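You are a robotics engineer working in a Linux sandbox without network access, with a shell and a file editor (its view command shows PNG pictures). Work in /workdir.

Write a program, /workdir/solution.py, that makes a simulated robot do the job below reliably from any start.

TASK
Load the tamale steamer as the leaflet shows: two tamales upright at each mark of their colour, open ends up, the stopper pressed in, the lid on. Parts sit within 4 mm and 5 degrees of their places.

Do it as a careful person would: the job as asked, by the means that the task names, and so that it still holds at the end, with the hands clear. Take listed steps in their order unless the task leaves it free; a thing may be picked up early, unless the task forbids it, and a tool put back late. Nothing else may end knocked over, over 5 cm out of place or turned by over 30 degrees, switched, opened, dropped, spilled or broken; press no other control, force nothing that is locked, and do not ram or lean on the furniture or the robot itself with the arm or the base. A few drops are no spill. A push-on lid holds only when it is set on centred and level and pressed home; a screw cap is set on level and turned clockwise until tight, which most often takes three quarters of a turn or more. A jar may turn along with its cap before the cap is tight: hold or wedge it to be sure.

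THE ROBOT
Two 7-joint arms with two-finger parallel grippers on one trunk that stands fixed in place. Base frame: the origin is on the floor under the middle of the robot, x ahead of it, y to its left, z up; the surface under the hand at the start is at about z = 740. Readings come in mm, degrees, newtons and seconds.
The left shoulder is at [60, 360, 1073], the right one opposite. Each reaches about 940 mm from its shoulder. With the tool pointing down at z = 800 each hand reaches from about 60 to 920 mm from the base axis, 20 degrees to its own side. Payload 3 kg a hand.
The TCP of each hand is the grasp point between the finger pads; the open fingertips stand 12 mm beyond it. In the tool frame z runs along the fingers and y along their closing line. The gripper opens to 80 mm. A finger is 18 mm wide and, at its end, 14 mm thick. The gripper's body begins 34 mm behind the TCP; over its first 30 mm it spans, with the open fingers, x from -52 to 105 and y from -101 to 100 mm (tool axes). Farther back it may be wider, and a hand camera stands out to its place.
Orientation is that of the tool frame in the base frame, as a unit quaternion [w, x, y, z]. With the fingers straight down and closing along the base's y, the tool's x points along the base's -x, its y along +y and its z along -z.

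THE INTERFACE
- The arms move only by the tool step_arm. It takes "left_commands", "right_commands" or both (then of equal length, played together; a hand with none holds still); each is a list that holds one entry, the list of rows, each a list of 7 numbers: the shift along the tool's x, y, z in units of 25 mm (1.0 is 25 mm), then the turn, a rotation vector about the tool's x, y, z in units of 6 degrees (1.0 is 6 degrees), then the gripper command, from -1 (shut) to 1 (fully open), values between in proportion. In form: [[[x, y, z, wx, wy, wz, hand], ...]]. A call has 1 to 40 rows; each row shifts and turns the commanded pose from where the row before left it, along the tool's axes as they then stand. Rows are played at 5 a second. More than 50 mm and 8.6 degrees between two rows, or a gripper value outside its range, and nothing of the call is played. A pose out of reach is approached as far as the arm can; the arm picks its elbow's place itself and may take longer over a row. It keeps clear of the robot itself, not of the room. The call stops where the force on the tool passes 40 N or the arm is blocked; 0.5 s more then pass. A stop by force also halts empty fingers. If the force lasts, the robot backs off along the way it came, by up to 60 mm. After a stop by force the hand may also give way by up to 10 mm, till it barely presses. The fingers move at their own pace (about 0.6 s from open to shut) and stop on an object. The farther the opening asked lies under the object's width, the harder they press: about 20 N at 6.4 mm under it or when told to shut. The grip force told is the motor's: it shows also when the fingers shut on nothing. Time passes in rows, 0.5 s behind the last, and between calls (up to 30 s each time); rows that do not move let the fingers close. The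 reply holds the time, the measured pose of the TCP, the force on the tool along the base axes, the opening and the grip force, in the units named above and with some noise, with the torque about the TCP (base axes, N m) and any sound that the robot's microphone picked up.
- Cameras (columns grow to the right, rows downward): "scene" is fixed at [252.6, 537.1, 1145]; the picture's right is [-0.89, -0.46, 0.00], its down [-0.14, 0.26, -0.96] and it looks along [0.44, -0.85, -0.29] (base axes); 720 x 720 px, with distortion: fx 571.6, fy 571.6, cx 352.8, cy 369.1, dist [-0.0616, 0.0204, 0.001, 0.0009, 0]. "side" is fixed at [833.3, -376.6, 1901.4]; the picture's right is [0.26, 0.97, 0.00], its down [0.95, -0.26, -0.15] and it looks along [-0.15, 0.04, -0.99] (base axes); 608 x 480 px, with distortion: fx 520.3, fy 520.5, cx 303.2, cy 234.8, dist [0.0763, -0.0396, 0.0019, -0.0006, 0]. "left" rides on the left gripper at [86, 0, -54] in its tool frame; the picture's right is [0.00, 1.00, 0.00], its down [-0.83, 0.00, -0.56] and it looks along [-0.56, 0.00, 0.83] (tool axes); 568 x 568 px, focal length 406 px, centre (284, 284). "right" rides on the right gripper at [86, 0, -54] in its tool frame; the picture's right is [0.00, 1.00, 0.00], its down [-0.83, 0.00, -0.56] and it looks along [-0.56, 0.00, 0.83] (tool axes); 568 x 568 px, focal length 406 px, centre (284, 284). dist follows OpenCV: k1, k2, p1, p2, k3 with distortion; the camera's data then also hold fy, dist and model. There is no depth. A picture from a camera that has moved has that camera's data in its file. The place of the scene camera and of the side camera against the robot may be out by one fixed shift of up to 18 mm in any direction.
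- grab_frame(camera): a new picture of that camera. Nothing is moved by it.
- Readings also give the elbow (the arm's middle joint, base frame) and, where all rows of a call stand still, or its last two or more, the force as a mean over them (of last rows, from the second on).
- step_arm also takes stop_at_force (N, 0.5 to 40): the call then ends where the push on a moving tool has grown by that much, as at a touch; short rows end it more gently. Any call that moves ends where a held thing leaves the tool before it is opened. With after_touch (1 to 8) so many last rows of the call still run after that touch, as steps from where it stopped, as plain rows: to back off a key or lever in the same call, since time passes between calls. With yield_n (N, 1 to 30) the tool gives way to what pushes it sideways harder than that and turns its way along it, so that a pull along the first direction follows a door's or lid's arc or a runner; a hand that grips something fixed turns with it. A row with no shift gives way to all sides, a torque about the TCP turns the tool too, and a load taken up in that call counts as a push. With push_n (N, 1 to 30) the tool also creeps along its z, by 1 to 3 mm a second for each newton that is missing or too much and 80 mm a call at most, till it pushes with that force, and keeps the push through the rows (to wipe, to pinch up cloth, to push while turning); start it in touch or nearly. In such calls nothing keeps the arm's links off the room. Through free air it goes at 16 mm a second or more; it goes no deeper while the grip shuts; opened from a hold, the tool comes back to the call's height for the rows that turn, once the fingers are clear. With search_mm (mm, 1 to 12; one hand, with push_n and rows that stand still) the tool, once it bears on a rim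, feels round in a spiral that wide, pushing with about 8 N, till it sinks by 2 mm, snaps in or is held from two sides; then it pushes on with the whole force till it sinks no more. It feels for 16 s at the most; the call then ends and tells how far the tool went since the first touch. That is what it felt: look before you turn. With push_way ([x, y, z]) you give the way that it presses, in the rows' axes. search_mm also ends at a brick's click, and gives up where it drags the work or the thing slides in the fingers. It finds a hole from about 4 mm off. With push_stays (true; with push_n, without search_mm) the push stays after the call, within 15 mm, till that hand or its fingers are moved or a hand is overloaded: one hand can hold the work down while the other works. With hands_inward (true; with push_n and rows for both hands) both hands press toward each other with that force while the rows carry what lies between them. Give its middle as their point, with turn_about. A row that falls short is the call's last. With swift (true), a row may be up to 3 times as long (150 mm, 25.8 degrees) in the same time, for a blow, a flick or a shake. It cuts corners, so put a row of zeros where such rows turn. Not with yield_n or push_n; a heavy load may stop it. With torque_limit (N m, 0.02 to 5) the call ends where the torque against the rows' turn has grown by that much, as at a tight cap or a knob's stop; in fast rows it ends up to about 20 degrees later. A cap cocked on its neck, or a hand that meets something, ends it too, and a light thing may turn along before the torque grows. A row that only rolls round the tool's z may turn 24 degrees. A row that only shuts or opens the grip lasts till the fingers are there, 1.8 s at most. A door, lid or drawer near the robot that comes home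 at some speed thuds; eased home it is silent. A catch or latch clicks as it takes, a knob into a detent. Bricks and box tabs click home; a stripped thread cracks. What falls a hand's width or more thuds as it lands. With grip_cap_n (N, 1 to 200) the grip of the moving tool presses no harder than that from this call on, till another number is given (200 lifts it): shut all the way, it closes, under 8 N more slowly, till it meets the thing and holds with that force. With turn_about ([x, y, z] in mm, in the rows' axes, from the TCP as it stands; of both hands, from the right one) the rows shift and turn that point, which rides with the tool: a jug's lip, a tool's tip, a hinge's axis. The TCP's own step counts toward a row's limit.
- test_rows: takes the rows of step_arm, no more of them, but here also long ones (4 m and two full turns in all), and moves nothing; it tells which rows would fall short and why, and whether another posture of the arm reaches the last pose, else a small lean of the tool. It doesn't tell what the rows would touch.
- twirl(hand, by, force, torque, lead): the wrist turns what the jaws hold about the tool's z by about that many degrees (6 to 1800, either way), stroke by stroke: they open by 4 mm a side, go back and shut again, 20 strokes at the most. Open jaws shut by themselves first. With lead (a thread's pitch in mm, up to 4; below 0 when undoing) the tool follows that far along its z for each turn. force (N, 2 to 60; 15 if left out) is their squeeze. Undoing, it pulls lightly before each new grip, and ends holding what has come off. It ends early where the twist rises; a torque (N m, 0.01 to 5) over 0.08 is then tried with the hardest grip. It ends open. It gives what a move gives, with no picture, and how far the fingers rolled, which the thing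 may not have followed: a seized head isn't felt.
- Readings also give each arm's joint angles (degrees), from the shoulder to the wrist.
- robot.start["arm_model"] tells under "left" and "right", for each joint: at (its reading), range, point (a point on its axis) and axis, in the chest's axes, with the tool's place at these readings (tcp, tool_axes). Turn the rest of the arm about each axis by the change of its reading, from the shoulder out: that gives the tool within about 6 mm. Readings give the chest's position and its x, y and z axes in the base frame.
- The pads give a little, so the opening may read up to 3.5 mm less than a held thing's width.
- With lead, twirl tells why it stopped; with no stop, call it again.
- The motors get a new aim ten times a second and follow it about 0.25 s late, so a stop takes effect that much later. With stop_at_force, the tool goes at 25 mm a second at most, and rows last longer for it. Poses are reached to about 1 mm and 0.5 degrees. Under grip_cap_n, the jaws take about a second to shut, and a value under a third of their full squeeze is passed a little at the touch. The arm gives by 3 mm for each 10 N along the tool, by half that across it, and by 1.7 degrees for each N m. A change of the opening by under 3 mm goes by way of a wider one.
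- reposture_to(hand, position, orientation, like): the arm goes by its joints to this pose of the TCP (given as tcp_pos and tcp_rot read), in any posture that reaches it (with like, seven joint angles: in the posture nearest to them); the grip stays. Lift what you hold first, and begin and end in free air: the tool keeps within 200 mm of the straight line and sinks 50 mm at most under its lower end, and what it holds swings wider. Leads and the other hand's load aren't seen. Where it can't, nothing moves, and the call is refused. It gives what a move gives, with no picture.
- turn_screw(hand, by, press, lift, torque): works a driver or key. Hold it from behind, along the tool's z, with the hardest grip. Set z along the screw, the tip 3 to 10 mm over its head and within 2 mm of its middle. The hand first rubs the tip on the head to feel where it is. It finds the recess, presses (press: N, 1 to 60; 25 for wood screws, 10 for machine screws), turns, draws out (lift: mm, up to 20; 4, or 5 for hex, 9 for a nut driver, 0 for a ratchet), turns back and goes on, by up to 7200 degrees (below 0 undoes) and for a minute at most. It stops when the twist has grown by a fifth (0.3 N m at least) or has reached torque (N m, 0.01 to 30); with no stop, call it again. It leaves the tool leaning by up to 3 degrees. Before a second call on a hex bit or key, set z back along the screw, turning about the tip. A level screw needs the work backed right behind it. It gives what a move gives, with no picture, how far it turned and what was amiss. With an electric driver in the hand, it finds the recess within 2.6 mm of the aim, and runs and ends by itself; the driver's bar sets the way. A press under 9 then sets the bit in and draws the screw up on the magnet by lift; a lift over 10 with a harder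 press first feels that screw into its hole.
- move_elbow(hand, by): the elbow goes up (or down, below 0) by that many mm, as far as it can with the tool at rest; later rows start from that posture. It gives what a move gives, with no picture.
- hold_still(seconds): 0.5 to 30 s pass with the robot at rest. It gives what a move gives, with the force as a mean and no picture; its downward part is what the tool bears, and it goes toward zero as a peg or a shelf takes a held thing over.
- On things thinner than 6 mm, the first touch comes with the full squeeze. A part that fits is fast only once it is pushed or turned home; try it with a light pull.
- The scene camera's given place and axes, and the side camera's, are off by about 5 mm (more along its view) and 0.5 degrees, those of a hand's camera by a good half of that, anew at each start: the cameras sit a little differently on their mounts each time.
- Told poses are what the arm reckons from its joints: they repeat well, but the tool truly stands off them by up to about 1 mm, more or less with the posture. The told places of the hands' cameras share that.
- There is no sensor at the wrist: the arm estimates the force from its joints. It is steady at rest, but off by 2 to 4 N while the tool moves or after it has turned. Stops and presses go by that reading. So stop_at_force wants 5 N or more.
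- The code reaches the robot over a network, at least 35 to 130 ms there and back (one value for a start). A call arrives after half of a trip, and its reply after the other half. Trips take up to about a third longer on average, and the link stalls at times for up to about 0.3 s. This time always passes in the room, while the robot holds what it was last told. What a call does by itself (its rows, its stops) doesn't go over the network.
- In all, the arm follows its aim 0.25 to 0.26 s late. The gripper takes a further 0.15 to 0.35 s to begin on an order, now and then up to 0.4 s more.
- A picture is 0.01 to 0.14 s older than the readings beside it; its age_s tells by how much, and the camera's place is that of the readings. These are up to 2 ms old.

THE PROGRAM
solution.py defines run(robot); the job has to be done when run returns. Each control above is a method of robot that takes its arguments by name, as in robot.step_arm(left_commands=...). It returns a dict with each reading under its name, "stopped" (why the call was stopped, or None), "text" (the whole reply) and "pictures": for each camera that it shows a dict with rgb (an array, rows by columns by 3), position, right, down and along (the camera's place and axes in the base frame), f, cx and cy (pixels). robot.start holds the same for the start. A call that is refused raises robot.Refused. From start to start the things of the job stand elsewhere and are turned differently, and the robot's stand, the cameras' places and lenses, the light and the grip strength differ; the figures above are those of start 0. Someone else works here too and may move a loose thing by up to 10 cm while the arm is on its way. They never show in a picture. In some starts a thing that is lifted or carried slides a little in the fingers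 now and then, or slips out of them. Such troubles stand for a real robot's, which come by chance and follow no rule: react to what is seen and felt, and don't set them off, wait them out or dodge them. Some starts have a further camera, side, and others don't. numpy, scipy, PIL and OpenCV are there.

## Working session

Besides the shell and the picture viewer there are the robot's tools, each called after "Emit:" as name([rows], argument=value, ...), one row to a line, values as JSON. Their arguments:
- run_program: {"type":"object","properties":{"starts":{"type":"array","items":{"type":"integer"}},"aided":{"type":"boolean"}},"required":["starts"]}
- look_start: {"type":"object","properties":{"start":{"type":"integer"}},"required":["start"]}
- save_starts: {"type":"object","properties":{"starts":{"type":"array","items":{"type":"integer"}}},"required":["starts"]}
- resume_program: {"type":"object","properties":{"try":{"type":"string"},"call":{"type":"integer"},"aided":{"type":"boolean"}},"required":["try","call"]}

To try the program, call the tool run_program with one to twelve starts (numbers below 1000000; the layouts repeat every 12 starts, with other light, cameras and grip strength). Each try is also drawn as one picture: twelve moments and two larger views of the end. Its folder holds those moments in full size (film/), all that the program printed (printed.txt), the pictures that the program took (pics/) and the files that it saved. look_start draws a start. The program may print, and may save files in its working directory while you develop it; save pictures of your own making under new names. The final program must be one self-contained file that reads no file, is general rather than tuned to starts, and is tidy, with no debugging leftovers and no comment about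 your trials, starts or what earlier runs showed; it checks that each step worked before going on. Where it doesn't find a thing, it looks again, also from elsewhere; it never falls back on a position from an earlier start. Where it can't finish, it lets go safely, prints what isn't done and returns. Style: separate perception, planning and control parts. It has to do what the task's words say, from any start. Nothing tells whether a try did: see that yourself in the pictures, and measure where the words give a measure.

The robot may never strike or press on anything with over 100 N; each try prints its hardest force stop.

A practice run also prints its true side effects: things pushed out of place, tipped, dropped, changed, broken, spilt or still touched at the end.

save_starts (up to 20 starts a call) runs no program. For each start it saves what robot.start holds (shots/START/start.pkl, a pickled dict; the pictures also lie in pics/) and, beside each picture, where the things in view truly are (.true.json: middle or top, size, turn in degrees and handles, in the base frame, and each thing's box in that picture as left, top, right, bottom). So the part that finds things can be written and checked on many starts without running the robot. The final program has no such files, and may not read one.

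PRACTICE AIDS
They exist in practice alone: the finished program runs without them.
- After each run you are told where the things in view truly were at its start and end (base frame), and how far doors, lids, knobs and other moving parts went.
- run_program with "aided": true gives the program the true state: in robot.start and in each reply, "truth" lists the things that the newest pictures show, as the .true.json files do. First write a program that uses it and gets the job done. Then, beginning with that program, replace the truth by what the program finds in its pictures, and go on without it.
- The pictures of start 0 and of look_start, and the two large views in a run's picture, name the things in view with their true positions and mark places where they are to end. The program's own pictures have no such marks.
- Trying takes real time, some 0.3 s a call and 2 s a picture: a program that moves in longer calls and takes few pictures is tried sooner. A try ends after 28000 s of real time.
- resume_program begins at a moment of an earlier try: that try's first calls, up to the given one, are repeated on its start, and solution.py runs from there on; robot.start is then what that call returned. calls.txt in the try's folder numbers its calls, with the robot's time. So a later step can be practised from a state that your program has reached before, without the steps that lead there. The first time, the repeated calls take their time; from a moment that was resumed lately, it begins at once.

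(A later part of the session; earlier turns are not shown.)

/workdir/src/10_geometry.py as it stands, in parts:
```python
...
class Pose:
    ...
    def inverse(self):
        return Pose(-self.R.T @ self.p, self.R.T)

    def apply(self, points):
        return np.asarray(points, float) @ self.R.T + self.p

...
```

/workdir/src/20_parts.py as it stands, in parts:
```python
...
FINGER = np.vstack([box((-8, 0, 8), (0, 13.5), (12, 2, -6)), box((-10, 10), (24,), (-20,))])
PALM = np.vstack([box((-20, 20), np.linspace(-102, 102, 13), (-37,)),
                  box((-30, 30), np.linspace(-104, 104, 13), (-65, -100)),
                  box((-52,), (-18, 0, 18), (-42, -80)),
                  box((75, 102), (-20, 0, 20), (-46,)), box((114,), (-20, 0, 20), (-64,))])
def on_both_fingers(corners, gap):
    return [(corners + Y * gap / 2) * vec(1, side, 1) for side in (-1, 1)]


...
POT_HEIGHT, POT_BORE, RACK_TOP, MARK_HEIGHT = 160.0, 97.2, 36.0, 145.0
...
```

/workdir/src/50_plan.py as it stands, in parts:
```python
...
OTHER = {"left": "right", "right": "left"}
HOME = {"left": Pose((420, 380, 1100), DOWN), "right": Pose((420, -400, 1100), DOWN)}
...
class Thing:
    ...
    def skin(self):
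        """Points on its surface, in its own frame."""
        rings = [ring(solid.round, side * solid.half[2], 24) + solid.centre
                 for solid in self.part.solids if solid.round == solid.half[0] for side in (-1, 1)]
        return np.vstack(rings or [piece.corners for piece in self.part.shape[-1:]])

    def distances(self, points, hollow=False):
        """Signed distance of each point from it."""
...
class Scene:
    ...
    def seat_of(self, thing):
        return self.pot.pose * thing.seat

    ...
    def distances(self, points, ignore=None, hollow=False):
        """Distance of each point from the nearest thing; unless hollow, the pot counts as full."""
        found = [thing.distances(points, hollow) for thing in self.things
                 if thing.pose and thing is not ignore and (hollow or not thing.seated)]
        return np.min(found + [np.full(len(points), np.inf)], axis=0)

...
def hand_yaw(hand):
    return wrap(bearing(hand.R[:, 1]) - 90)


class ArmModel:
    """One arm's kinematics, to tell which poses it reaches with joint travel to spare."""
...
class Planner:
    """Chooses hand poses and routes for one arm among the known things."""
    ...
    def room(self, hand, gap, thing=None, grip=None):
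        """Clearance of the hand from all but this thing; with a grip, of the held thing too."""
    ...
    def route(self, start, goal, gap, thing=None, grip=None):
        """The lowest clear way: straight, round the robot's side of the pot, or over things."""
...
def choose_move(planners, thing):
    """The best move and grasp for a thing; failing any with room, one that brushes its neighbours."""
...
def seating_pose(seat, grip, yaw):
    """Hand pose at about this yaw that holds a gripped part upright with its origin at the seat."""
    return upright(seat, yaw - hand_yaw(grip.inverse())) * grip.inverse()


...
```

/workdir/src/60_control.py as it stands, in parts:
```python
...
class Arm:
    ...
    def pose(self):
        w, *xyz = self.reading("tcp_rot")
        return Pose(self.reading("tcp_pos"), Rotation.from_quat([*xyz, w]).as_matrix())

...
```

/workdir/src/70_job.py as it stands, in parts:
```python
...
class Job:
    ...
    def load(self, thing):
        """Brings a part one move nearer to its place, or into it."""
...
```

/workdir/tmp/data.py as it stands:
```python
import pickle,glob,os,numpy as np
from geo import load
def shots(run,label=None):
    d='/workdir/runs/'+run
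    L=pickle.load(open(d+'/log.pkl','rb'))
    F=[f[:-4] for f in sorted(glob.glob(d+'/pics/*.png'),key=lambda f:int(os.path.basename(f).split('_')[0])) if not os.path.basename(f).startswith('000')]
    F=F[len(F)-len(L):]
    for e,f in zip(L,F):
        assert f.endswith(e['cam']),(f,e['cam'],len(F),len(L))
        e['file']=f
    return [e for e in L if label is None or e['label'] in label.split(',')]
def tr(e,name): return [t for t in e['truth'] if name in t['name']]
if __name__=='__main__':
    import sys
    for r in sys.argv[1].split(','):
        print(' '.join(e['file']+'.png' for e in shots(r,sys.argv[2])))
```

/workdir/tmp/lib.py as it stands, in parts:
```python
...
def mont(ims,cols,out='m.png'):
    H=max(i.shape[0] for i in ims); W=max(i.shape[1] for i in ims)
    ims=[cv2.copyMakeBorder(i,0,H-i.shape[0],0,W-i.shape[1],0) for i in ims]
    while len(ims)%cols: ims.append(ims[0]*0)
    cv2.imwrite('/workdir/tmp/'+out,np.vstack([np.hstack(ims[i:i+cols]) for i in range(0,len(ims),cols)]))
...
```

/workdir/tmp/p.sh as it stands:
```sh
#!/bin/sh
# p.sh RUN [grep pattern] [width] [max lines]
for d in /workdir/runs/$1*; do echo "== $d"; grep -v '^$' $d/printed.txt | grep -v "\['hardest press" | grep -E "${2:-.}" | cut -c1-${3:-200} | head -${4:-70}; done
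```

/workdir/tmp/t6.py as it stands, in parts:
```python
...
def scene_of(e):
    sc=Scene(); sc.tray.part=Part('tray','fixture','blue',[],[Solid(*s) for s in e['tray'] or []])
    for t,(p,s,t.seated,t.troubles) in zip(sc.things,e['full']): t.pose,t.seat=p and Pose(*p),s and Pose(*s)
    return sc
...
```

```bash
cd /workdir && cat src/60_control.py src/90_dev.py
```

```text
# ======================================================================================
# Control
# ======================================================================================

STILL = np.zeros(6)


class Trouble(Exception):
    """A step didn't go as planned."""


class FellShort(Trouble):
    """The arm couldn't follow to the pose that was asked."""


class Arm:
    """Moves one hand, keeps track of what it holds and takes its pictures."""

    def __init__(self, robot, side, readings, scene):
        self.robot, self.side, self.readings = robot, side, readings
        self.planner = Planner(ArmModel(robot.start, side), scene, HOME[OTHER[side]].p)
        self.opening, self.thing, self.grip, self.grip_gap = 80.0, None, None, 0.0
        picture = robot.start["pictures"][side]
        on_hand = self.pose.inverse() * camera_pose(picture)
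        self.camera = Camera(on_hand, table_tint([picture]), np.zeros(6))
        view = View(picture, self.camera, self.pose.p, self.gap)
        fit([view], [], view.hand, np.zeros(6), 30, calibrate=True)
        self.camera = self.camera._replace(mount=view.mount)

    def reading(self, name):
        return self.readings[f"{self.side}_{name}"]

    @property
    def pose(self):
        w, *xyz = self.reading("tcp_rot")
        return Pose(self.reading("tcp_pos"), Rotation.from_quat([*xyz, w]).as_matrix())

    @property
    def gap(self):
        return self.reading("finger_gap")

    def note(self, reply):
        """Takes in a reply; tells whether the call ended at a touch."""
        before = self.pose
        self.readings.update(reply)
        stopped = reply["stopped"] or ""
        if self.thing:
            self.thing.pose = self.pose * self.grip
            if "left the tool" in stopped or self.gap < 0.4 * self.grip_gap:
                back = before.p - self.pose.p
                self.thing.pose += unit(back) * min(norm(back) / 2, 60)
                self.thing = self.grip = None
                raise Trouble(f"it slipped out of the {self.side} hand")
        if stopped and "as was asked" not in stopped:
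            raise Trouble(f"the {self.side} arm was stopped: {stopped}")
        return bool(stopped)

    def play(self, steps, **options):
        """Plays steps (shift and turn in the tool's axes); tells whether a touch ended them."""
        rows = [[*map(float, step / vec(25, 25, 25, 6, 6, 6)), self.opening / 40 - 1] for step in steps]
        return any(self.note(self.robot.step_arm(**{f"{self.side}_commands": [rows[i:i + 40]]}, **options))
                   for i in range(0, len(rows), 40))

    def steps_through(self, way, stride):
        here, steps = self.pose, []
        for goal in way:
            change = here.inverse() * goal
            swing = turn_vector(change.R)
            count = int(np.ceil(max(norm(change.p) / stride, norm(swing) / 8) - 1e-6))
            steps += [np.concatenate([turn(-swing * i / count) @ change.p, swing]) / count
                      for i in range(count)]
            here = goal
        return steps

    def move(self, *way, stride=40.0, rest=0):
        """Goes through these poses, at most stride mm a row, then rests for some rows."""
        self.play(self.steps_through(way, stride) + [STILL] * rest)
        if not alike(self.pose, way[-1], 8, 4) and alike(self.pose, way[-1], 20, 4):
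            self.play(self.steps_through(way[-1:], stride) + [STILL] * rest)
        if not alike(self.pose, way[-1], 8, 4):
            raise FellShort(f"the {self.side} hand fell short of its aim")

    def settle(self, goal):
        """Trims away what is left of the distance to a pose."""
        for _ in range(4):
            if alike(self.pose, goal, 0.6, 0.35):
                break
            miss = self.pose.inverse() * goal
            self.play([0.6 * np.concatenate([miss.p, turn_vector(miss.R)]), STILL])

    def travel(self, goal, rest=0):
        """Goes to a pose by a clear route, untwisting the arm if that stops it on the way."""
        def follow_route():
            gap = max(self.gap, self.opening)
            self.move(*self.planner.route(self.pose, goal, gap, self.thing, self.grip), rest=rest)

        try:
            follow_route()
        except FellShort:
            if not self.twisted():
                raise
            self.untwist()
            follow_route()

    def feel(self, goal, force, stride=5.0):
        """Goes toward a pose until something resists; returns by how much that held it back."""
        touched = self.play(self.steps_through([goal], stride) + [STILL], stop_at_force=force)
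        return norm(goal.p - self.pose.p) if touched or not alike(self.pose, goal, 8, 4) else 0.0

    def rise(self, by, stride=40.0):
        self.move(self.pose + Z * by, stride=stride)

    def withdraw(self, back, up):
        behind = self.pose * Pose(Z * -back)
        self.move(behind, behind + Z * up, stride=25)

    def set_jaws(self, opening):
        self.opening = min(opening, 80.0)
        self.play([STILL])

    def close_on(self, thing, widths):
        """Grips a thing and checks by the finger gap that it is between the pads."""
        self.set_jaws(0)
        if not widths[0] <= self.gap <= widths[1]:
            raise Trouble(f"the fingers closed to {self.gap:.0f} mm, not on the {thing.part.name}")
        grip = self.pose.inverse() * thing.pose
        self.thing, self.grip, self.grip_gap = thing, grip, self.gap

    def release(self, clearance):
        self.thing = self.grip = None
        self.set_jaws(self.gap + clearance)

    def look(self, goal=None):
        """A picture from the given pose, or from where the hand rests."""
        if goal:
            self.opening = self.opening if self.thing else 80.0
            self.travel(goal, rest=2)
        picture = self.robot.grab_frame(camera=self.side)["pictures"][self.side]
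        return View(picture, self.camera, self.pose.p, self.gap)

    def park(self):
        """Takes the empty hand out of the way."""
        if self.thing is None and norm(self.pose.p - HOME[self.side].p) > 20:
            self.travel(HOME[self.side])
        if self.twisted():
            self.untwist()

    def twisted(self):
        """Whether the elbow has swung aside or the wrist has flipped over."""
        angles = self.reading("joint angles")
        return abs(angles[2]) > 45 or abs(angles[4]) > 110

    def untwist(self):
        """Brings the elbow up and the wrist back, in free air high over the table."""
        clear = self.pose.at_height(max(self.pose.p[2], 1080))
        with suppress(FellShort):
            self.move(clear)
        solution = self.planner.model.solve(clear) or self.planner.model.solve(HOME[self.side])
        x, y, z, w = map(float, Rotation.from_matrix(clear.R).as_quat())
        self.note(self.robot.reposture_to(hand=self.side, position=clear.p.tolist(),
                                          orientation=[w, x, y, z], like=solution[0].tolist()))




# ---- DEV ----
import pickle as _pk, traceback as _tb, sys as _sys
np.set_printoptions(precision=1, suppress=True)
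LOG = []; _S = {'n': 0, 'truth': [], 'drop': None}; STATE = None; DROP = None; LIMIT = 2600
_NAMES = {'stopper': 'stopper', 'rack': 'steaming rack', 'lid': 'steamer lid', 'wide divider': 'wide', 'narrow divider': 'narrow', 'banana leaf tamale': 'banana', 'corn husk tamale': 'corn husk'}
def _say(*a): print('  [%d %.0f]' % (_S['n'], _S.get('t', 0)), *a)
def _vs(thing):
    part, pose = thing.part, thing.pose
    c = pose.apply(Z * {'rack': 29, 'lid': 26}.get(part.name, 0))
    T = [t for t in _S['truth'] or [] if _NAMES[part.name] in t['name']]
    s = '%s %s yaw %.0f tilt %.1f' % (part.name[:6], c, pose.yaw, pose.tilt)
    if T:
        t = min(T, key=lambda t: norm(t['centre'] - c)); s += ' %s %s (%s %s)' % ('ERR' if norm(c - t['centre']) > 3.2 else 'err', c - t['centre'], t['yaw'], t['tilt'])
    return s
class _Robot:
    def __init__(s, r): s.r = r; s.start = r.start; s.Refused = r.Refused
    def __getattr__(s, k):
        def f(**kw):
            if _S.get('t', 0) > LIMIT: raise SystemError('time limit')
            h = 'left' if 'left_commands' in kw or kw.get('hand') == 'left' else 'right'
            arm = _S['job'].arms[h] if 'job' in _S else None; fake = False
            if k == 'step_arm' and _S['drop'] and _S['drop'][0] == h and arm.thing:
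                rows = kw[h + '_commands'][0]; p = arm.pose; n = 0
                for r in rows:
                    p = p * Pose(vec(*r[:3]) * 25, turn(vec(*r[3:6]) * 6)); _S['drop'][2] += norm(r[:3]) * 25
                    if _S['drop'][1](p.p, _S['drop'][2]): break
                    n += 1
                if n < len(rows):
                    rows = rows + [[0] * 6 + [-1]] * 4; fake = True; _S['drop'] = None
                    kw = {h + '_commands': [(rows[:n] + [r[:6] + [(arm.gap + 16) / 40 - 1] for r in rows[n:n + 4]] + [[0] * 6 + [(arm.gap + 16) / 40 - 1]] * 2)[:40]]}
            r = getattr(s.r, k)(**kw); _S['n'] += 1; _S['t'] = r.get('t', _S.get('t', 0))
            if fake: r = dict(r, stopped='left the tool'); _say('FAKE DROP', r[h + '_tcp_pos'])
            if k == 'grab_frame': _S['truth'] = r.get('truth')
            else:
                ex = [l[:110] for l in r['text'].split('\n') if not l.startswith(('left_', 'right_', 'chest', 't:', 'truth')) and 'joints allow' not in l and 'as was asked' not in l and 'so far' not in l]
                if ex or kw.get('stop_at_force', 0) > 12: _say('!!', k, h, r[h + '_tcp_pos'], r[h + '_ft_force'], np.round(r[h + '_joint angles']) if ex and 'snap' not in ex[0] else '', ex)
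            return r
        return f
def _wrap(cls, name, after=None, before=None):
    old = getattr(cls, name)
    def new(self, *a, **k):
        before and before(self, *a, **k); r = old(self, *a, **k); after and after(self, r, *a, **k); return r
    setattr(cls, name, new)
def _looked(arm, v, *a, **k):
    st = [f.name for f in _tb.extract_stack() if f.name not in ('new', '_looked', '<lambda>', '<listcomp>', 'look')]; j = _S['job']
    LOG.append(dict(label=st[-1], step=_S.get('step'), n=_S['n'], cams={a.side: (a.camera.on_hand.p, a.camera.on_hand.R, a.camera.tint, a.camera.mount) for a in (j.left, j.right)}, cam=arm.side, truth=_S['truth'], camera=(arm.camera.on_hand.p, arm.camera.on_hand.R, arm.camera.tint, arm.camera.mount),
        things=[(t.part.name, t.pose.p, t.pose.R, t.seated) for t in j.scene.things if t.pose], full=[(t.pose and (t.pose.p, t.pose.R), t.seat and (t.seat.p, t.seat.R), t.seated, t.troubles) for t in j.scene.things],
        tray=j.scene.tray.part and [tuple(s) for s in j.scene.tray.part.solids], read={k: x for k, x in arm.readings.items() if k.startswith(('left_', 'right_'))}))
_wrap(Arm, 'look', _looked)
def _located(j, r, t, *a):
    s = j.make_out(t, r, t.pose)[0]
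    if 'ERR' in _vs(t) or s < .74 or t.troubles: _say('locate', _vs(t), 'score %.2f' % s)
_wrap(Lookout, 'locate', _located)
_wrap(Lookout, 'search', before=lambda j, t: _say('search', t.part.name))
_wrap(Job, 'drag', before=lambda j, t: _say('drag', _vs(t)))
_wrap(Lookout, 'measure_grip', lambda j, r, arm, views, *a, **k: ('ERR' in _vs(arm.thing) or arm.thing.troubles) and _say('grip', _vs(arm.thing), arm.grip.p, 'sup %.2f' % fit(views, arm.thing.part.shape, arm.thing.pose, np.zeros(6), 0).support))
_wrap(Lookout, 'calibrate', lambda j, r: _say('pot', j.pot.pose.p, round(j.pot.pose.yaw, 1), j.arms['right'].camera.mount, j.marks.values(), [t.part.name for t in j.scene.things if t.part and not t.pose]))
_wrap(Lookout, 'confirm_pot', lambda j, r, v, s, *a: norm(r.p - j.pot.pose.p) > 2 and _say('confirm', r.p - j.pot.pose.p, 'sup %.2f' % fit([v], s, r, np.zeros(6), 0).support))
def _judged(j, f, t, v):
    d = j.scene.seat_of(t).inverse() * f.pose
    if t is _S['thing'] or not t.seated: _say('judge', t.part.name[:6], t.seated, d.p, turn_vector(d.R), 'sup %.2f' % f.support, 'pot', j.pot.pose.p, round(j.pot.pose.yaw, 1), _vs(t).split('tilt')[1] if t.pose else '')
_wrap(Lookout, 'judge', _judged)
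_wrap(Lookout, 'make_out_askew', lambda j, r, t, v, rad: _say('askew', rad, '%.2f' % r[0], r[1] and (r[1].p, round(r[1].tilt))))
def _closed(arm, r, t, w):
    n = DROP and DROP(arm, t); _S['drop'] = n and [arm.side, n, 0]
_wrap(Arm, 'close_on', _closed)
_wrap(Arm, 'feel', lambda a, r, g, f, stride=5: stride > 3 and r > 2 and _say('felt', a.pose.p, 'left %.1f yaw %.0f pitch %.0f open %.0f' % (r, hand_yaw(g), 180 - g.tilt, a.gap)))
def _begin(j, t):
    if t is not _S.get('thing'): _say('STEP', t.part.name, j.scene.parts.index(t), t.troubles or '')
    _S['step'] = t.part.name; _S['thing'] = t
_wrap(Job, 'load', before=_begin)
_init = Job.__init__
def _init2(j, robot):
    if STATE:
        _S['n'] = STATE['n']; robot.start = dict(robot.start); robot.start.setdefault('arm_model', STATE['arm_model'])
        if 'left_tcp_pos' not in robot.start: robot.start.update(robot.hold_still(seconds=.5))
        robot.start['pictures'] = {c: robot.grab_frame(camera=c)['pictures'][c] for c in ('left', 'right')}
    _init(j, robot); _S['job'] = j
    if STATE:
        for a in (j.left, j.right):
            c = STATE['cams'][a.side]; a.camera = Camera(Pose(c[0], c[1]), c[2], c[3]); a.opening = a.gap
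        j.scene.tray.part = Part('tray', 'fixture', 'blue', [], [Solid(*s) for s in STATE['tray'] or []])
        for t, (p, s, t.seated, t.troubles) in zip(j.scene.things, STATE['full']): t.pose, t.seat = p and Pose(*p), s and Pose(*s)
        j.lookout.marks = {GREEN_TAMALE.name: [135, 315], CORN_TAMALE.name: [45, 225]}
        j.survey = lambda: True
Job.__init__ = _init2
_run = run
def run(robot):
    try: _run(_Robot(robot))
    except Exception: _tb.print_exc(file=_sys.stdout)
    _pk.dump(LOG, open('log.pkl', 'wb')); print('\n' * 2500)
```

```bash
cd /workdir && cat tmp/lib.py; cat tmp/t6.py | head -40; cat tmp/ed.py; ls -d */031* 2>/dev/null; ls
```

```text
import glob,json,pickle,os,sys
for _f in sorted(glob.glob('/workdir/src/[0-8]*.py')): exec(compile(open(_f).read(),_f,'exec'))
np.set_printoptions(precision=2,suppress=True,linewidth=170)
from data import shots,tr
from geo import load,grid
def q2R(q): return Rotation.from_quat([*q[1:],q[0]]).as_matrix()
MOUNT={}; TINT={}
if os.path.exists('/workdir/tmp/mounts.pkl'): MOUNT=pickle.load(open('/workdir/tmp/mounts.pkl','rb'))
CONST=Pose([86,0,-54],turn(turn_vector(np.array([[0,-.826,-.5636],[1,0,0],[0,-.5636,.826]]))))
def V(e,hide=True):
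    run=e['file'].split('/')[-3]; h=e['cam']; r=e['read']
    if 'camera' in e:
        c=e['camera']; v=View(load(e['file']),Camera(Pose(c[0],c[1]),c[2],c[3]),r[h+'_tcp_pos'],r[h+'_finger_gap']); v.e=e
        v.things=[(n,Pose(p,R),s) for n,p,R,s in e['things']]; v.th={n:p for n,p,s in v.things}; return v
    if (run,h) not in TINT: TINT[run,h]=table_tint([load(s['file']) for s in shots(run) if s['cam']==h][:2])
    v=View(load(e['file']),Camera(CONST,TINT[run,h],MOUNT.get((run,h),np.zeros(6))),r[h+'_tcp_pos'],r[h+'_finger_gap']); v.e=e; return v
def views(run,label,hide=True): return [V(e,hide) for e in shots(run,label)]
def draw(v,items=(),sc=1,crop=None,size=450):
    im=v.rgb[...,::-1].astype(np.uint8).copy(); o=np.zeros(2)
    edge=v.clear^ndimage.binary_erosion(v.clear); im[edge]=(255,255,0)
    if crop:
        px=np.vstack([v.project(p.apply(q.corners)) for s,p in items for q in s]).clip(0,567); c=(px.max(0)+px.min(0))/2; w=(px.max(0)-px.min(0)).max()+24; o=c-w/2; sc=size/w
    else: size=int(568*sc)
    im=cv2.warpAffine(im,np.array([[sc,0,-o[0]*sc],[0,sc,-o[1]*sc]]),(size,size),flags=cv2.INTER_CUBIC)
    for s,p in items:
        P,n,off,st,_=match_outline(v,s,p,2.5)
        for u,g in zip((v.project(P)-o)*sc,(abs(off)<1.3)&(st>.02)): cv2.circle(im,(int(u[0]*8),int(u[1]*8)),6,(0,255,0) if g else (255,0,255),-1,cv2.LINE_AA,3)
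    return im
def ortho(v,pose,x0,y0,w,h,s,step=10):
    A,B=np.meshgrid(x0+np.arange(int(w*s))/s,y0+np.arange(int(h*s))/s)
    uv=v.project(pose.apply(np.stack([A,B,0*A],-1))).astype(np.float32)
    return grid(cv2.remap(v.rgb,uv,None,cv2.INTER_CUBIC).clip(0,255).astype(np.uint8)[...,::-1].copy(),s,x0,y0,step)
def mont(ims,cols,out='m.png'):
    H=max(i.shape[0] for i in ims); W=max(i.shape[1] for i in ims)
    ims=[cv2.copyMakeBorder(i,0,H-i.shape[0],0,W-i.shape[1],0) for i in ims]
    while len(ims)%cols: ims.append(ims[0]*0)
    cv2.imwrite('/workdir/tmp/'+out,np.vstack([np.hstack(ims[i:i+cols]) for i in range(0,len(ims),cols)]))
RUNS=['007_start0','008_start14','008_start21']
from scipy.optimize import least_squares
def sdist(v,corners,px):
    H=cv2.convexHull(v.project(corners).astype(np.float32),returnPoints=False)[:,0]; H=v.project(corners)[H]
    d=np.roll(H,-1,0)-H; L=np.hypot(*d.T); k=L>1e-3; n=d[k][:,::-1]*[1,-1]/L[k,None]
    return ((px[:,None]-H[k][None])*n).sum(2).max(1)
def tune(make,x,sig,samples,rounds=(6,4,3,2.5)):
    # samples: list of [views,pose,spread]; make(x,view)->shape
    x=np.array(x,float); x0=x.copy(); sig=np.broadcast_to(np.array(sig,float),x.shape)
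    for w in rounds:
        obs=[]
        for s in samples:
            o=[]
            for v in s[0]:
                sh=make(x,v); keep=v.clear.copy()
                for i,pc in enumerate(sh):
                    P,n,off,st,_=match_outline(v,[pc],s[1],w); k=st>.02
                    if k.any(): o.append((v,i,(v.project(P)+n*off[:,None])[k]))
                    if pc.hides: v.hide(s[1].apply(pc.corners))
                v.clear=keep
            obs.append(o)
        def res(x,s,o,d):
            pose=Pose(s[1].p+d[:3],turn(d[3:])@s[1].R); sh={id(v):make(x,v) for v in s[0]}
            return np.concatenate([sdist(v,pose.apply(sh[id(v)][i].corners),px) for v,i,px in o])
        n=len(x); N=n+6*len(samples); Js=[];rs=[]
        for k,(s,o) in enumerate(zip(samples,obs)):
            r=res(x,s,o,np.zeros(6)); J=np.zeros((len(r),N))
            for i in range(n): J[:,i]=(res(x+np.eye(n)[i]*.02,s,o,np.zeros(6))-r)/.02*sig[i]
            for i in range(6):
                if s[2][i]: J[:,n+6*k+i]=(res(x,s,o,np.eye(6)[i]*.02)-r)/.02*s[2][i]
            Js.append(J); rs.append(r)
        J=np.vstack(Js); r=np.concatenate(rs); d=np.zeros(N); pr=np.concatenate([(x-x0)/sig,np.zeros(N-n)])
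        for t in (1,.5,.3,.25,.25):
            Wt=J.T/(1+((r+J@d)/(w*t))**2)**2*.1; d=-np.linalg.solve(Wt@J+np.eye(N),Wt@r+pr)
        x=x+d[:n]*sig
        for k,s in enumerate(samples):
            e=d[n+6*k:n+6*k+6]*s[2]; s[1]=Pose(s[1].p+e[:3],turn(e[3:])@s[1].R)
    print('tuned',x.round(2).tolist(),'med',np.median(abs(r+J@d)).round(2)); return x
from lib import *
import time
NM={'stopper':STOPPER,'rack':RACK,'lid':LID,'wide':WIDE_DIVIDER,'narrow':NARROW_DIVIDER,'banana':GREEN_TAMALE,'corn husk':CORN_TAMALE}
def scene_of(e):
    sc=Scene(); sc.tray.part=Part('tray','fixture','blue',[],[Solid(*s) for s in e['tray'] or []])
    for t,(p,s,t.seated,t.troubles) in zip(sc.things,e['full']): t.pose,t.seat=p and Pose(*p),s and Pose(*s)
    return sc
if __name__=='__main__':
  ims=[]
  for run in sys.argv[1].split(','):
    vs=views(run,'dataset')
    for i in range(0,len(vs),3):
        W=vs[i:i+3]; x=W[0].e['target']; part=next(p for k,p in NM.items() if k in x['name']); sc=scene_of(W[0].e)
        if part is STOPPER: continue
        t0=time.time(); me=min((t for t in sc.parts if t.pose and t.part is part),key=lambda t:norm(t.pose.p-x['centre']))
        for t in sc.tamales:
            if t.pose and t is not me and np.allclose(t.pose.R,np.eye(3)): y=min((y for v in W for y in v.e['truth']),key=lambda y:norm(y['centre']-t.pose.p)); t.pose=lying(y['centre'],y['yaw']+90) if y['tilt']>45 else upright(y['centre'],y['yaw'])
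        for v in W: v.hide_behind(lambda P:np.min([t.distances(P,True) for t in sc.things if t is sc.pot or t.seated],0))
        t1=time.time(); G=guess_any_pose(part,W,vec(*x['centre'])+vec(50,-40,0),170,lambda P:sc.distances(P,me,True)); t2=time.time()
        twins=[t for t in sc.parts if t.pose and norm(t.pose.p-x['centre'])>2]
        R=[refine(part,W,g,spread=ANY_POSE) for g in G]; s,p=surest(R)
        print(x['name'][:8],x['centre'],x['yaw'],x['tilt'],'-> %.2f'%s,(p.p-x['centre']).round(1),round(p.yaw),round(p.tilt),'| %.1f %.1f %.1f s'%(t1-t0,t2-t1,time.time()-t2),[round(s,2) for s,_ in R])
        ims.append(draw(W[1],[(part.shape,p)],sc=.55))
  mont(ims,4)
import glob
def sub(old,new,count=1):
    hits=[f for f in sorted(glob.glob('/workdir/src/*.py')) if old in open(f).read()]
    assert len(hits)==1,(hits,old[:70])
    s=open(hits[0]).read(); assert count==0 or s.count(old)==count,(s.count(old),old[:70]); open(hits[0],'w').write(s.replace(old,new))
def redef(name,new,indent=''):
    import re
    pat=re.compile(r'^'+indent+r'def '+name+r'\(.*?(?=^\n+(?:'+('    |' if indent else '')+r')\S|^\n*\Z)',re.S|re.M)
    hits=[f for f in sorted(glob.glob('/workdir/src/[0-8]*.py')) if pat.search(open(f).read())]
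    assert len(hits)==1,(hits,name)
    s=open(hits[0]).read(); assert len(pat.findall(s))==1,name
    open(hits[0],'w').write(pat.sub(lambda m:new.strip('\n')+'\n' if new.strip() else '',s))
runs/031_start107
runs/031_start110
runs/031_start113
runs/031_start26
runs/031_start27
runs/031_start64
runs/031_start74
runs/031_start93
__pycache__
build.sh
pics
runs
shots
solution.py
src
start0
tmp
```

```bash
cd /workdir && cat src/20_parts.py
```

```text
# ======================================================================================
# Dimensions of the hands and of the steamer's parts
# ======================================================================================

# A Piece is a convex body whose silhouette shows as an edge. contrast: how its inside differs
# from its surroundings; hides: it covers the pieces after it; faces: it lies on the outside (1)
# or the inside (-1) of a wall round the part's z axis; side: it shows only from above (1) or
# from below (-1) the part; colour: the colour within the edge.
Piece = namedtuple("Piece", "corners contrast hides faces side colour",
                   defaults=(None, False, 0, 0, None))
# A Solid is a box that the hands must keep clear of; round is the radius of its upright edges.
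Solid = namedtuple("Solid", "centre half round bore", defaults=(0.0, 0.0))
# A Part's shape is a list of Pieces; top is what shows of it in the pot, if that differs.
Part = namedtuple("Part", "name kind colour shape solids top", defaults=(None,))
DARKER, BRIGHTER, REDDER, BLUER = -X, X, Y, Z

TABLE = 740.0
CAMERA = vec(86, 0, -54)
PAD = np.array([[7.0, -0.4, 9.8], [7.7, 9.7, 9.4], [8.9, 9.2, -5.5], [-9.0, 8.1, -6.5],
                [-9.2, 0.0, -6.1], [-8.5, 0.0, 10.4]])
FINGER_HULLS = [box((-10, 9), (-0.7, 15), (-7, 10.5)),
                np.vstack([box((-10, 10), (7, 15), (-5,)), box((-12, 12), (13, 30), (-36,))])]
FINGER = np.vstack([box((-8, 0, 8), (0, 13.5), (12, 2, -6)), box((-10, 10), (24,), (-20,))])
PALM = np.vstack([box((-20, 20), np.linspace(-102, 102, 13), (-37,)),
                  box((-30, 30), np.linspace(-104, 104, 13), (-65, -100)),
                  box((-52,), (-18, 0, 18), (-42, -80)),
                  box((75, 102), (-20, 0, 20), (-46,)), box((114,), (-20, 0, 20), (-64,))])


def on_both_fingers(corners, gap):
    return [(corners + Y * gap / 2) * vec(1, side, 1) for side in (-1, 1)]


def lathe(*profile):
    return np.vstack([ring(radius, z) for radius, z in profile])


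def cylinder(radius, bottom, top, x=0.0, bore=0.0):
    half = vec(radius, radius, (top - bottom) / 2)
    return Solid(vec(x, 0, bottom + half[2]), half, radius, bore)


def make_tamale(name, colour, roundness, mouth, filling):
    """Origin in the middle, x across the broad side, z toward the open end."""
    def oval(width, depth, z):
        circle = ring(1.0, count=36)
        return np.sign(circle) * abs(circle) ** roundness * vec(width, depth, 0) + Z * z

    husk = np.vstack([oval(17.7, 13.1, -52), oval(20.0, 15.5, -49), oval(20.3, 15.8, -35),
                      oval(20.3, 15.8, 15), oval(20.1, 15.5, 35), oval(18.7, 14.3, 50)])
    shape = [Piece(oval(20.1, 15.5, -9.2), faces=1), Piece(oval(20.1, 15.5, -2.5), faces=1),
             Piece(husk, colour=colour)]
    top = [Piece(oval(*mouth), filling), Piece(husk)]
    return Part(name, "tamale", colour, shape, [Solid(Z * 0, vec(20.5, 15.5, 52), 10)], top)


def make_divider(name, colour, half_length):
    """Origin in the middle, x along the plate, z toward its top edge."""
    plate = np.vstack([box(np.linspace(-half_length, half_length, 13), (-1, 1), (-34, 40)),
                       box((3 - half_length, half_length - 3), (-1, 1), (-40,))])
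    shape = [Piece(box((-11, 11), (0,), (-41, -11)), hides=True), Piece(plate)]
    return Part(name, "divider", colour, shape, [Solid(np.zeros(3), vec(half_length, 1, 40))])


# The pot's origin is under the middle of its floor; its filler lies along -x.
POT_HEIGHT, POT_BORE, RACK_TOP, MARK_HEIGHT = 160.0, 97.2, 36.0, 145.0
FILLER_TOP = vec(-126, 0, 50)
DIAGONALS = (45, 135, 225, 315)
MARK = np.array([heading(angle) * 96.8 + Z * z for angle in (-11.9, 11.9) for z in (136.2, 153.4)])
POT_RIM = [Piece(ring(POT_BORE, POT_HEIGHT), DARKER), Piece(ring(103.9, POT_HEIGHT))]
POT_MARKS = [Piece(MARK @ turn(Z * angle).T, -BLUER, faces=-1) for angle in DIAGONALS]
POT_FILLER = [Piece(ring(10.3) + FILLER_TOP, DARKER), Piece(ring(13.7) + FILLER_TOP, BLUER)]
POT_FLOOR = [Piece(ring(97.4, 4), BRIGHTER)]

POT = Part("pot", "pot", "steel", POT_RIM + POT_MARKS,
           [cylinder(104, 0, POT_HEIGHT, bore=POT_BORE), cylinder(14, 0, 66, FILLER_TOP[0]),
            Solid(Z * 140, vec(32, 131, 6))])
STOPPER = Part("stopper", "stopper", "red",
               [Piece(lathe((13.3, -1.7), (13.3, 13.7)), REDDER, True),
                Piece(lathe((8.9, -14), (9.85, -11), (9.85, 0)), REDDER)],
               [cylinder(13.3, -14, 14)])
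# The origins of the rack and the lid are under their middles.
RACK = Part("rack", "disc", "steel",
            [Piece(lathe((7.9, 32), (7.9, 56.4), (6.4, 57.9)), DARKER, True, side=1),
             Piece(ring(77.5), DARKER, side=-1), Piece(ring(80.5), BRIGHTER, True, side=-1),
             Piece(lathe((86.7, 30.5), (86.7, 32)))],
            [cylinder(87, 0, 32), cylinder(8, 32, 58)])
LID = Part("lid", "disc", "steel",
           [Piece(lathe((13.6, 28.6), (16.1, 40.3), (14.1, 52)), DARKER, True, side=1),
            Piece(ring(91.8), DARKER, side=-1), Piece(ring(94.8), BRIGHTER, True, side=-1),
            Piece(ring(104.0, 8), side=-1), Piece(ring(93.6, 12), faces=1, side=1),
            Piece(ring(103.9, 12), side=1)],
           [cylinder(104, 0, 14), cylinder(70, 14, 29), cylinder(16, 29, 52)])
WIDE_DIVIDER = make_divider("wide divider", None, 96.0)
NARROW_DIVIDER = make_divider("narrow divider", "blue", 92.5)
GREEN_TAMALE = make_tamale("banana leaf tamale", "green", 0.65, (16.6, 13.1, 47.5), REDDER)
CORN_TAMALE = make_tamale("corn husk tamale", "warm", 0.8, (18.8, 14.6, 51), BRIGHTER)
TAMALE_BAND = -5.8

# The dividers wait side by side in a holder; the tamales lie on a tray in front of the leaflet.
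HOLDER_LEVEL, HOLDER_SPACING, TRAY_FLOOR, TRAY_RIM = 48.0, 48.0, 4.0, 12.0
HOLDER_SLOT = box((-82, 82), (-6, 6), (-46, -24))
HOLDER = Part("holder", "fixture", None, [], [Solid(Z * 11, vec(80, 36, 11))])
LEAFLET = Part("leaflet", "fixture", None, [], [Solid(vec(20, 0, 150), vec(20, 260, 150))])

# Where the leaflet puts the parts, in the pot's frame.
SEATS = {STOPPER.name: Pose(FILLER_TOP + Z * 1.8), RACK.name: Pose(Z * 4),
         WIDE_DIVIDER.name: upright(Z * (RACK_TOP + 40), 90),
         NARROW_DIVIDER.name: upright(Z * (RACK_TOP + 40), 0), LID.name: Pose(Z * 151)}
TAMALE_SEAT = vec(58.2, 22.2, RACK_TOP + 52)
```

```bash
cd /workdir/tmp && cat > t12.py <<'EOF'
from t6 import *
st=pickle.load(open('../shots/0/start.pkl','rb'))
for run in ('031_start110','031_start26'):
    E=[e for e in shots(run) if e['step']=='lid']
    print([(e['n'],e['label']) for e in E][:12])
EOF
python t12.py; sed -n '570,590p' ../runs/031_start110/calls.txt | cut -c1-220
```

```text
[(556, 'close_view'), (558, 'close_view'), (574, 'close_view'), (576, 'close_view'), (587, 'view_from_the_side'), (597, 'close_view'), (599, 'close_view'), (601, 'look_into_pot'), (603, 'look_into_pot')]
[(593, 'close_view'), (595, 'close_view'), (612, 'close_view'), (614, 'close_view'), (624, 'view_from_the_side'), (634, 'close_view'), (636, 'close_view'), (638, 'look_into_pot'), (640, 'look_into_pot')]
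570 1064.5 s step_arm
571 1068.2 s step_arm
572 1073.5 s reposture_to
573 1076.6 s step_arm
574 1076.7 s grab_frame
575 1079.8 s step_arm
576 1079.8 s grab_frame
577 1081.8 s step_arm
578 1084.5 s step_arm
579 1085.5 s step_arm
580 1086.4 s step_arm
581 1087.4 s step_arm
582 1088.3 s step_arm
583 1090.0 s step_arm
584 1091.3 s step_arm
585 1094.7 s step_arm
586 1098.3 s step_arm
587 1098.3 s grab_frame
588 1101.6 s step_arm
589 1102.9 s step_arm
590 1106.6 s step_arm
```

```bash
cd /workdir/tmp && cat > t12.py <<'EOF'
from t6 import *
st=pickle.load(open('../shots/0/start.pkl','rb'))
for run,n,m in (('031_start110',576,587),('031_start26',614,624)):
    e=[e for e in shots(run) if e['n']==n][0]; e2=[e for e in shots(run) if e['n']==m][0]; sc=scene_of(e)
    P={k:Planner(ArmModel(st,k),sc,HOME[OTHER[k]].p) for k in OTHER}
    print('pot',sc.pot.pose.p,'lid',sc.lid.pose.p,[(t['name'],t['centre']) for t in e['truth'] if 'pot' in t['name'] or 'steamer' in t['name']],[(t['name'],t['centre'],t['yaw']) for t in e2['truth'] if 'pot' in t['name'] or 'steamer' in t['name']])
    mv,g=choose_move(P,sc.lid); hand=g.hand+Z*50; grip=g.hand.inverse()*sc.lid.pose; thing=sc.lid
    seat=sc.seat_of(thing); rim=sc.pot.pose.p[2]+POT_HEIGHT
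    goal=seating_pose(seat.p,grip,seat.yaw+55)+Z*(rim+22-seat.p[2]-thing.skin[:,2].min())
    pl=P['right']; print(mv.side,[round(pl.room(h,31,thing,grip),1) for h in (hand,goal)])
    for h in pl.route(hand,goal,31,thing,grip): print(h.p,round(hand_yaw(h)),round(pl.room(h,31,thing,grip),1))
EOF
python t12.py; ./p.sh 031_start110 . 170 400 | grep -n -A8 'STEP lid' | head -30
```

```text
pot [ 762.59 -239.82  740.14] lid [499.67 -61.61 739.69] [('steamer lid', [501.0, -62.0, 766.0]), ('steamer pot', [745.0, -241.0, 820.0])] [('steamer lid', [763.0, -239.0, 950.0], -113.0), ('steamer pot', [807.0, -258.0, 820.0], -91.0)]
right [np.float64(100.0), np.float64(-4.3)]
[499.71 -61.56 870.69] 45 108.6
[499.81 -94.57 888.73] 47 89.3
[ 499.9  -127.58  906.78] 49 78.9
[ 500.   -160.59  924.83] 51 66.6
[ 532.82 -170.5   930.24] 51 32.4
[ 565.65 -180.4   935.66] 52 -1.6
[ 598.47 -190.3   941.07] 52 -5.1
[ 631.29 -200.21  946.48] 53 0.3
[ 664.12 -210.11  951.9 ] 53 5.7
[ 696.94 -220.01  957.31] 54 11.2
[ 729.76 -229.92  962.73] 54 16.5
[ 762.59 -239.82  968.14] 55 -4.3
[ 762.59 -239.82  968.14] 55 -4.3
pot [ 765.39 -239.28  741.56] lid [502.09 -59.42 740.19] [('steamer lid', [502.0, -60.0, 766.0]), ('steamer pot', [747.0, -240.0, 820.0])] [('steamer lid', [764.0, -240.0, 950.0], -112.0), ('steamer pot', [819.0, -259.0, 820.0], -91.0)]
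right [np.float64(97.5), np.float64(-3.2)]
[502.07 -59.43 906.19] 45 110.9
[501.38 -92.73 917.93] 47 94.2
[ 500.69 -126.04  929.66] 49 81.1
[ 500.   -159.35  941.4 ] 51 69.5
[ 533.17 -169.34  944.92] 51 35.0
[ 566.35 -179.33  948.44] 52 1.0
[ 599.52 -189.32  951.96] 52 4.4
[ 632.69 -199.31  955.48] 53 7.9
[ 665.87 -209.31  959.  ] 53 11.4
[ 699.04 -219.3   962.52] 54 15.0
[ 732.21 -229.29  966.04] 55 18.5
[ 765.39 -239.28  969.56] 55 -3.2
[ 765.39 -239.28  969.56] 55 -3.2
29:  [554 1031] STEP lid 12 
30-Loading the lid: the pot isn't where it was.
31-  [599 1124] locate lid [499.6 -60.3 765.3] yaw 77 tilt 0.3 err [-1.4 -0.3 -0.7] (-13.0 0) score 0.99
32-  [603 1129] judge banana False [5.5 3.2 0. ] [ 0.   0.  -1.3] sup 0.94 pot [ 824.8 -257.4  740.4] -0.8  0.0 err [-0.8  1.5  0.4] (134.0 0)
33-  [603 1129] judge banana False [-4.2 -0.1  0. ] [ 0.   0.  -0.5] sup 0.94 pot [ 824.8 -257.4  740.4] -0.8  0.0 err [-0.8  1.4  0.4] (134.0 0)
34-  [603 1129] judge banana False [4.7 0.8 0. ] [0.  0.  1.4] sup 0.89 pot [ 824.8 -257.4  740.4] -0.8  0.0 err [-0.8  1.6  0.4] (134.0 0)
35-  [603 1129] judge banana False [-3.9 -2.2  0. ] [0. 0. 2.] sup 0.97 pot [ 824.8 -257.4  740.4] -0.8  0.0 err [-0.8  1.7  0.4] (135.0 0)
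36-  [603 1129] judge corn h False [-1.5  4.8  0. ] [0.  0.  0.6] sup 0.91 pot [ 824.8 -257.4  740.4] -0.8  0.0 err [-0.5  1.6  0.4] (45.0 0)
37-  [603 1129] judge corn h False [-1.9  3.6  0. ] [ 0.   0.  -0.3] sup 0.97 pot [ 824.8 -257.4  740.4] -0.8  0.0 err [-0.9  1.6  0.4] (45.0 0)
```

```bash
cd /workdir/tmp && cat >> t12.py <<'EOF'
pts=np.vstack([goal.apply(np.vstack([PALM, *on_both_fingers(FINGER, 31)])),(goal*grip).apply(thing.skin)])
for t in sc.things:
    if t.pose and t is not thing: d=t.distances(pts); print(t.part.name,t.seated,t.pose.p,round(t.pose.yaw),round(d.min(),1),pts[d.argmin()])
for s in range(12):
    f=sorted(glob.glob('../shots/%d/pics/*scene.true.json'%s))
    if f:
        T=json.load(open(f[0])); T=T if isinstance(T,list) else T.get('things',T)
        print(s,[ {k:v for k,v in t.items() if k!='box'} for t in T if 'leaf' in t['name'] and 'banana' not in t['name'] or 'tray' in t['name']])
EOF
python t12.py | tail -30 | cut -c1-330; grep -n -A10 'def leaflet_behind' ../src/40_find.py
```

```text
[ 765.39 -239.28  969.56] 55 -3.2
[ 765.39 -239.28  969.56] 55 -3.2
pot False [ 765.39 -239.28  741.56] 0 22.0 [ 860.6  -281.13  923.56]
holder False [630.52 135.56 740.  ] -35 264.2 [ 727.65 -142.37  923.56]
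leaflet False [ 776.28 -547.02  740.  ] 0 -3.2 [ 846.52 -304.34  923.56]
tray False [ 595.4  -547.02  740.  ] 86 186.9 [ 749.61 -342.08  923.56]
stopper True [ 638.83 -239.81  792.97] 0 117.2 [ 662.01 -250.65  923.56]
rack True [ 764.94 -239.36  751.92] 0 139.3 [ 662.01 -250.65  923.56]
wide divider True [ 766.16 -238.99  816.76] 90 67.9 [ 776.75 -342.66  923.56]
narrow divider True [ 764.54 -238.75  818.94] 0 66.3 [ 662.01 -250.65  923.56]
banana leaf tamale True [ 707.58 -214.07  829.56] 134 46.2 [ 670.18 -197.44  923.56]
banana leaf tamale True [ 823.1  -263.14  829.56] -47 46.5 [ 860.6  -281.13  923.56]
banana leaf tamale True [ 740.54 -180.28  829.56] 137 45.8 [ 727.65 -142.37  923.56]
banana leaf tamale True [ 788.99 -297.62  829.56] -44 46.2 [ 803.12 -336.2   923.56]
corn husk tamale True [ 740.77 -297.53  829.56] -135 46.1 [ 723.54 -334.49  923.56]
corn husk tamale True [ 789.21 -180.45  829.56] 44 46.1 [ 807.23 -144.07  923.56]
corn husk tamale True [ 823.43 -213.4   829.56] 44 46.0 [ 862.3  -201.55  923.56]
corn husk tamale True [ 707.65 -264.03  829.56] -135 46.3 [ 668.47 -277.02  923.56]
0 []
1 []
2 [{'name': 'tamale tray', 'centre': [595.0, -546.0, 746.0], 'size': [285.0, 272.0, 12.0], 'yaw': -94.0, 'tilt': 0, 'foot_top_z': [740.0, 752.0]}]
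3 []
4 [{'name': 'tamale tray', 'centre': [630.0, -566.0, 746.0], 'size': [285.0, 272.0, 12.0], 'yaw': -105.0, 'tilt': 0, 'foot_top_z': [740.0, 752.0]}]
5 [{'name': 'tamale tray', 'centre': [680.0, -587.0, 746.0], 'size': [285.0, 272.0, 12.0], 'yaw': -87.0, 'tilt': 0, 'foot_top_z': [740.0, 752.0]}]
6 [{'name': 'tamale tray', 'centre': [631.0, -578.0, 746.0], 'size': [285.0, 272.0, 12.0], 'yaw': -117.0, 'tilt': 0, 'foot_top_z': [740.0, 752.0]}]
7 [{'name': 'tamale tray', 'centre': [648.0, -546.0, 746.0], 'size': [285.0, 272.0, 12.0], 'yaw': -84.0, 'tilt': 0, 'foot_top_z': [740.0, 752.0]}]
8 []
9 [{'name': 'tamale tray', 'centre': [650.0, -568.0, 746.0], 'size': [285.0, 272.0, 12.0], 'yaw': -104.0, 'tilt': 0, 'foot_top_z': [740.0, 752.0]}]
10 []
11 [{'name': 'tamale tray', 'centre': [675.0, -567.0, 746.0], 'size': [285.0, 272.0, 12.0], 'yaw': -96.0, 'tilt': 0, 'foot_top_z': [740.0, 752.0]}]
119:def leaflet_behind(tray):
120-    """The pose of the leaflet, which leans back from a finger's length behind the tray."""
121-    ahead = tray.pose.R[0]
122-    extent = max(ahead @ rim.centre + abs(ahead) @ rim.half for rim in tray.part.solids)
123-    return Pose(tray.pose.p + X * (extent + 35), turn(Y * 20))
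124-
125-
126-def likeness(part, view):
127-    """How much each pixel has the part's colour; corn husk is a little yellower than the table."""
128-    if part.colour == "warm":
129-        return (0.4 + np.clip(-view.redness / 0.15, -0.2, 0.8)) * view.mask("warm")
```

```bash
cd /workdir/tmp && python - <<'EOF'
from lib import *
ims=[]
for s in (2,4,6,0):
    f=sorted(glob.glob('../shots/%d/pics/*side.png'%s)) 
    print(s,f)
    for g in f: ims.append(cv2.imread(g))
for s in range(12,120):
    if s%12==2:
        f=sorted(glob.glob('../shots/%d/pics/*side.png'%s))
        if f: print(s); ims.append(cv2.imread(f[0])); break
ims.append(cv2.resize(cv2.imread(sorted(glob.glob('../shots/2/pics/*scene.png'))[0]),(480,480)))
mont(ims,3)
names=set()
for f in glob.glob('../shots/[0-9]/pics/*.true.json'):
    T=json.load(open(f)); T=T if isinstance(T,list) else T.get('things',T)
    names|={t['name'] for t in T}
print(names)
EOF
```

```text
2 ['../shots/2/pics/000_side.png']
4 ['../shots/4/pics/000_side.png']
6 ['../shots/6/pics/000_side.png']
0 ['../shots/0/pics/000_side.png']
26
{'narrow divider', 'steaming rack', 'steamer lid', 'tamale tray', 'cone strainer', 'banana leaf tamale', 'divider holder', 'filler stopper', 'steamer pot', 'corn husk tamale', 'wide divider'}
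```

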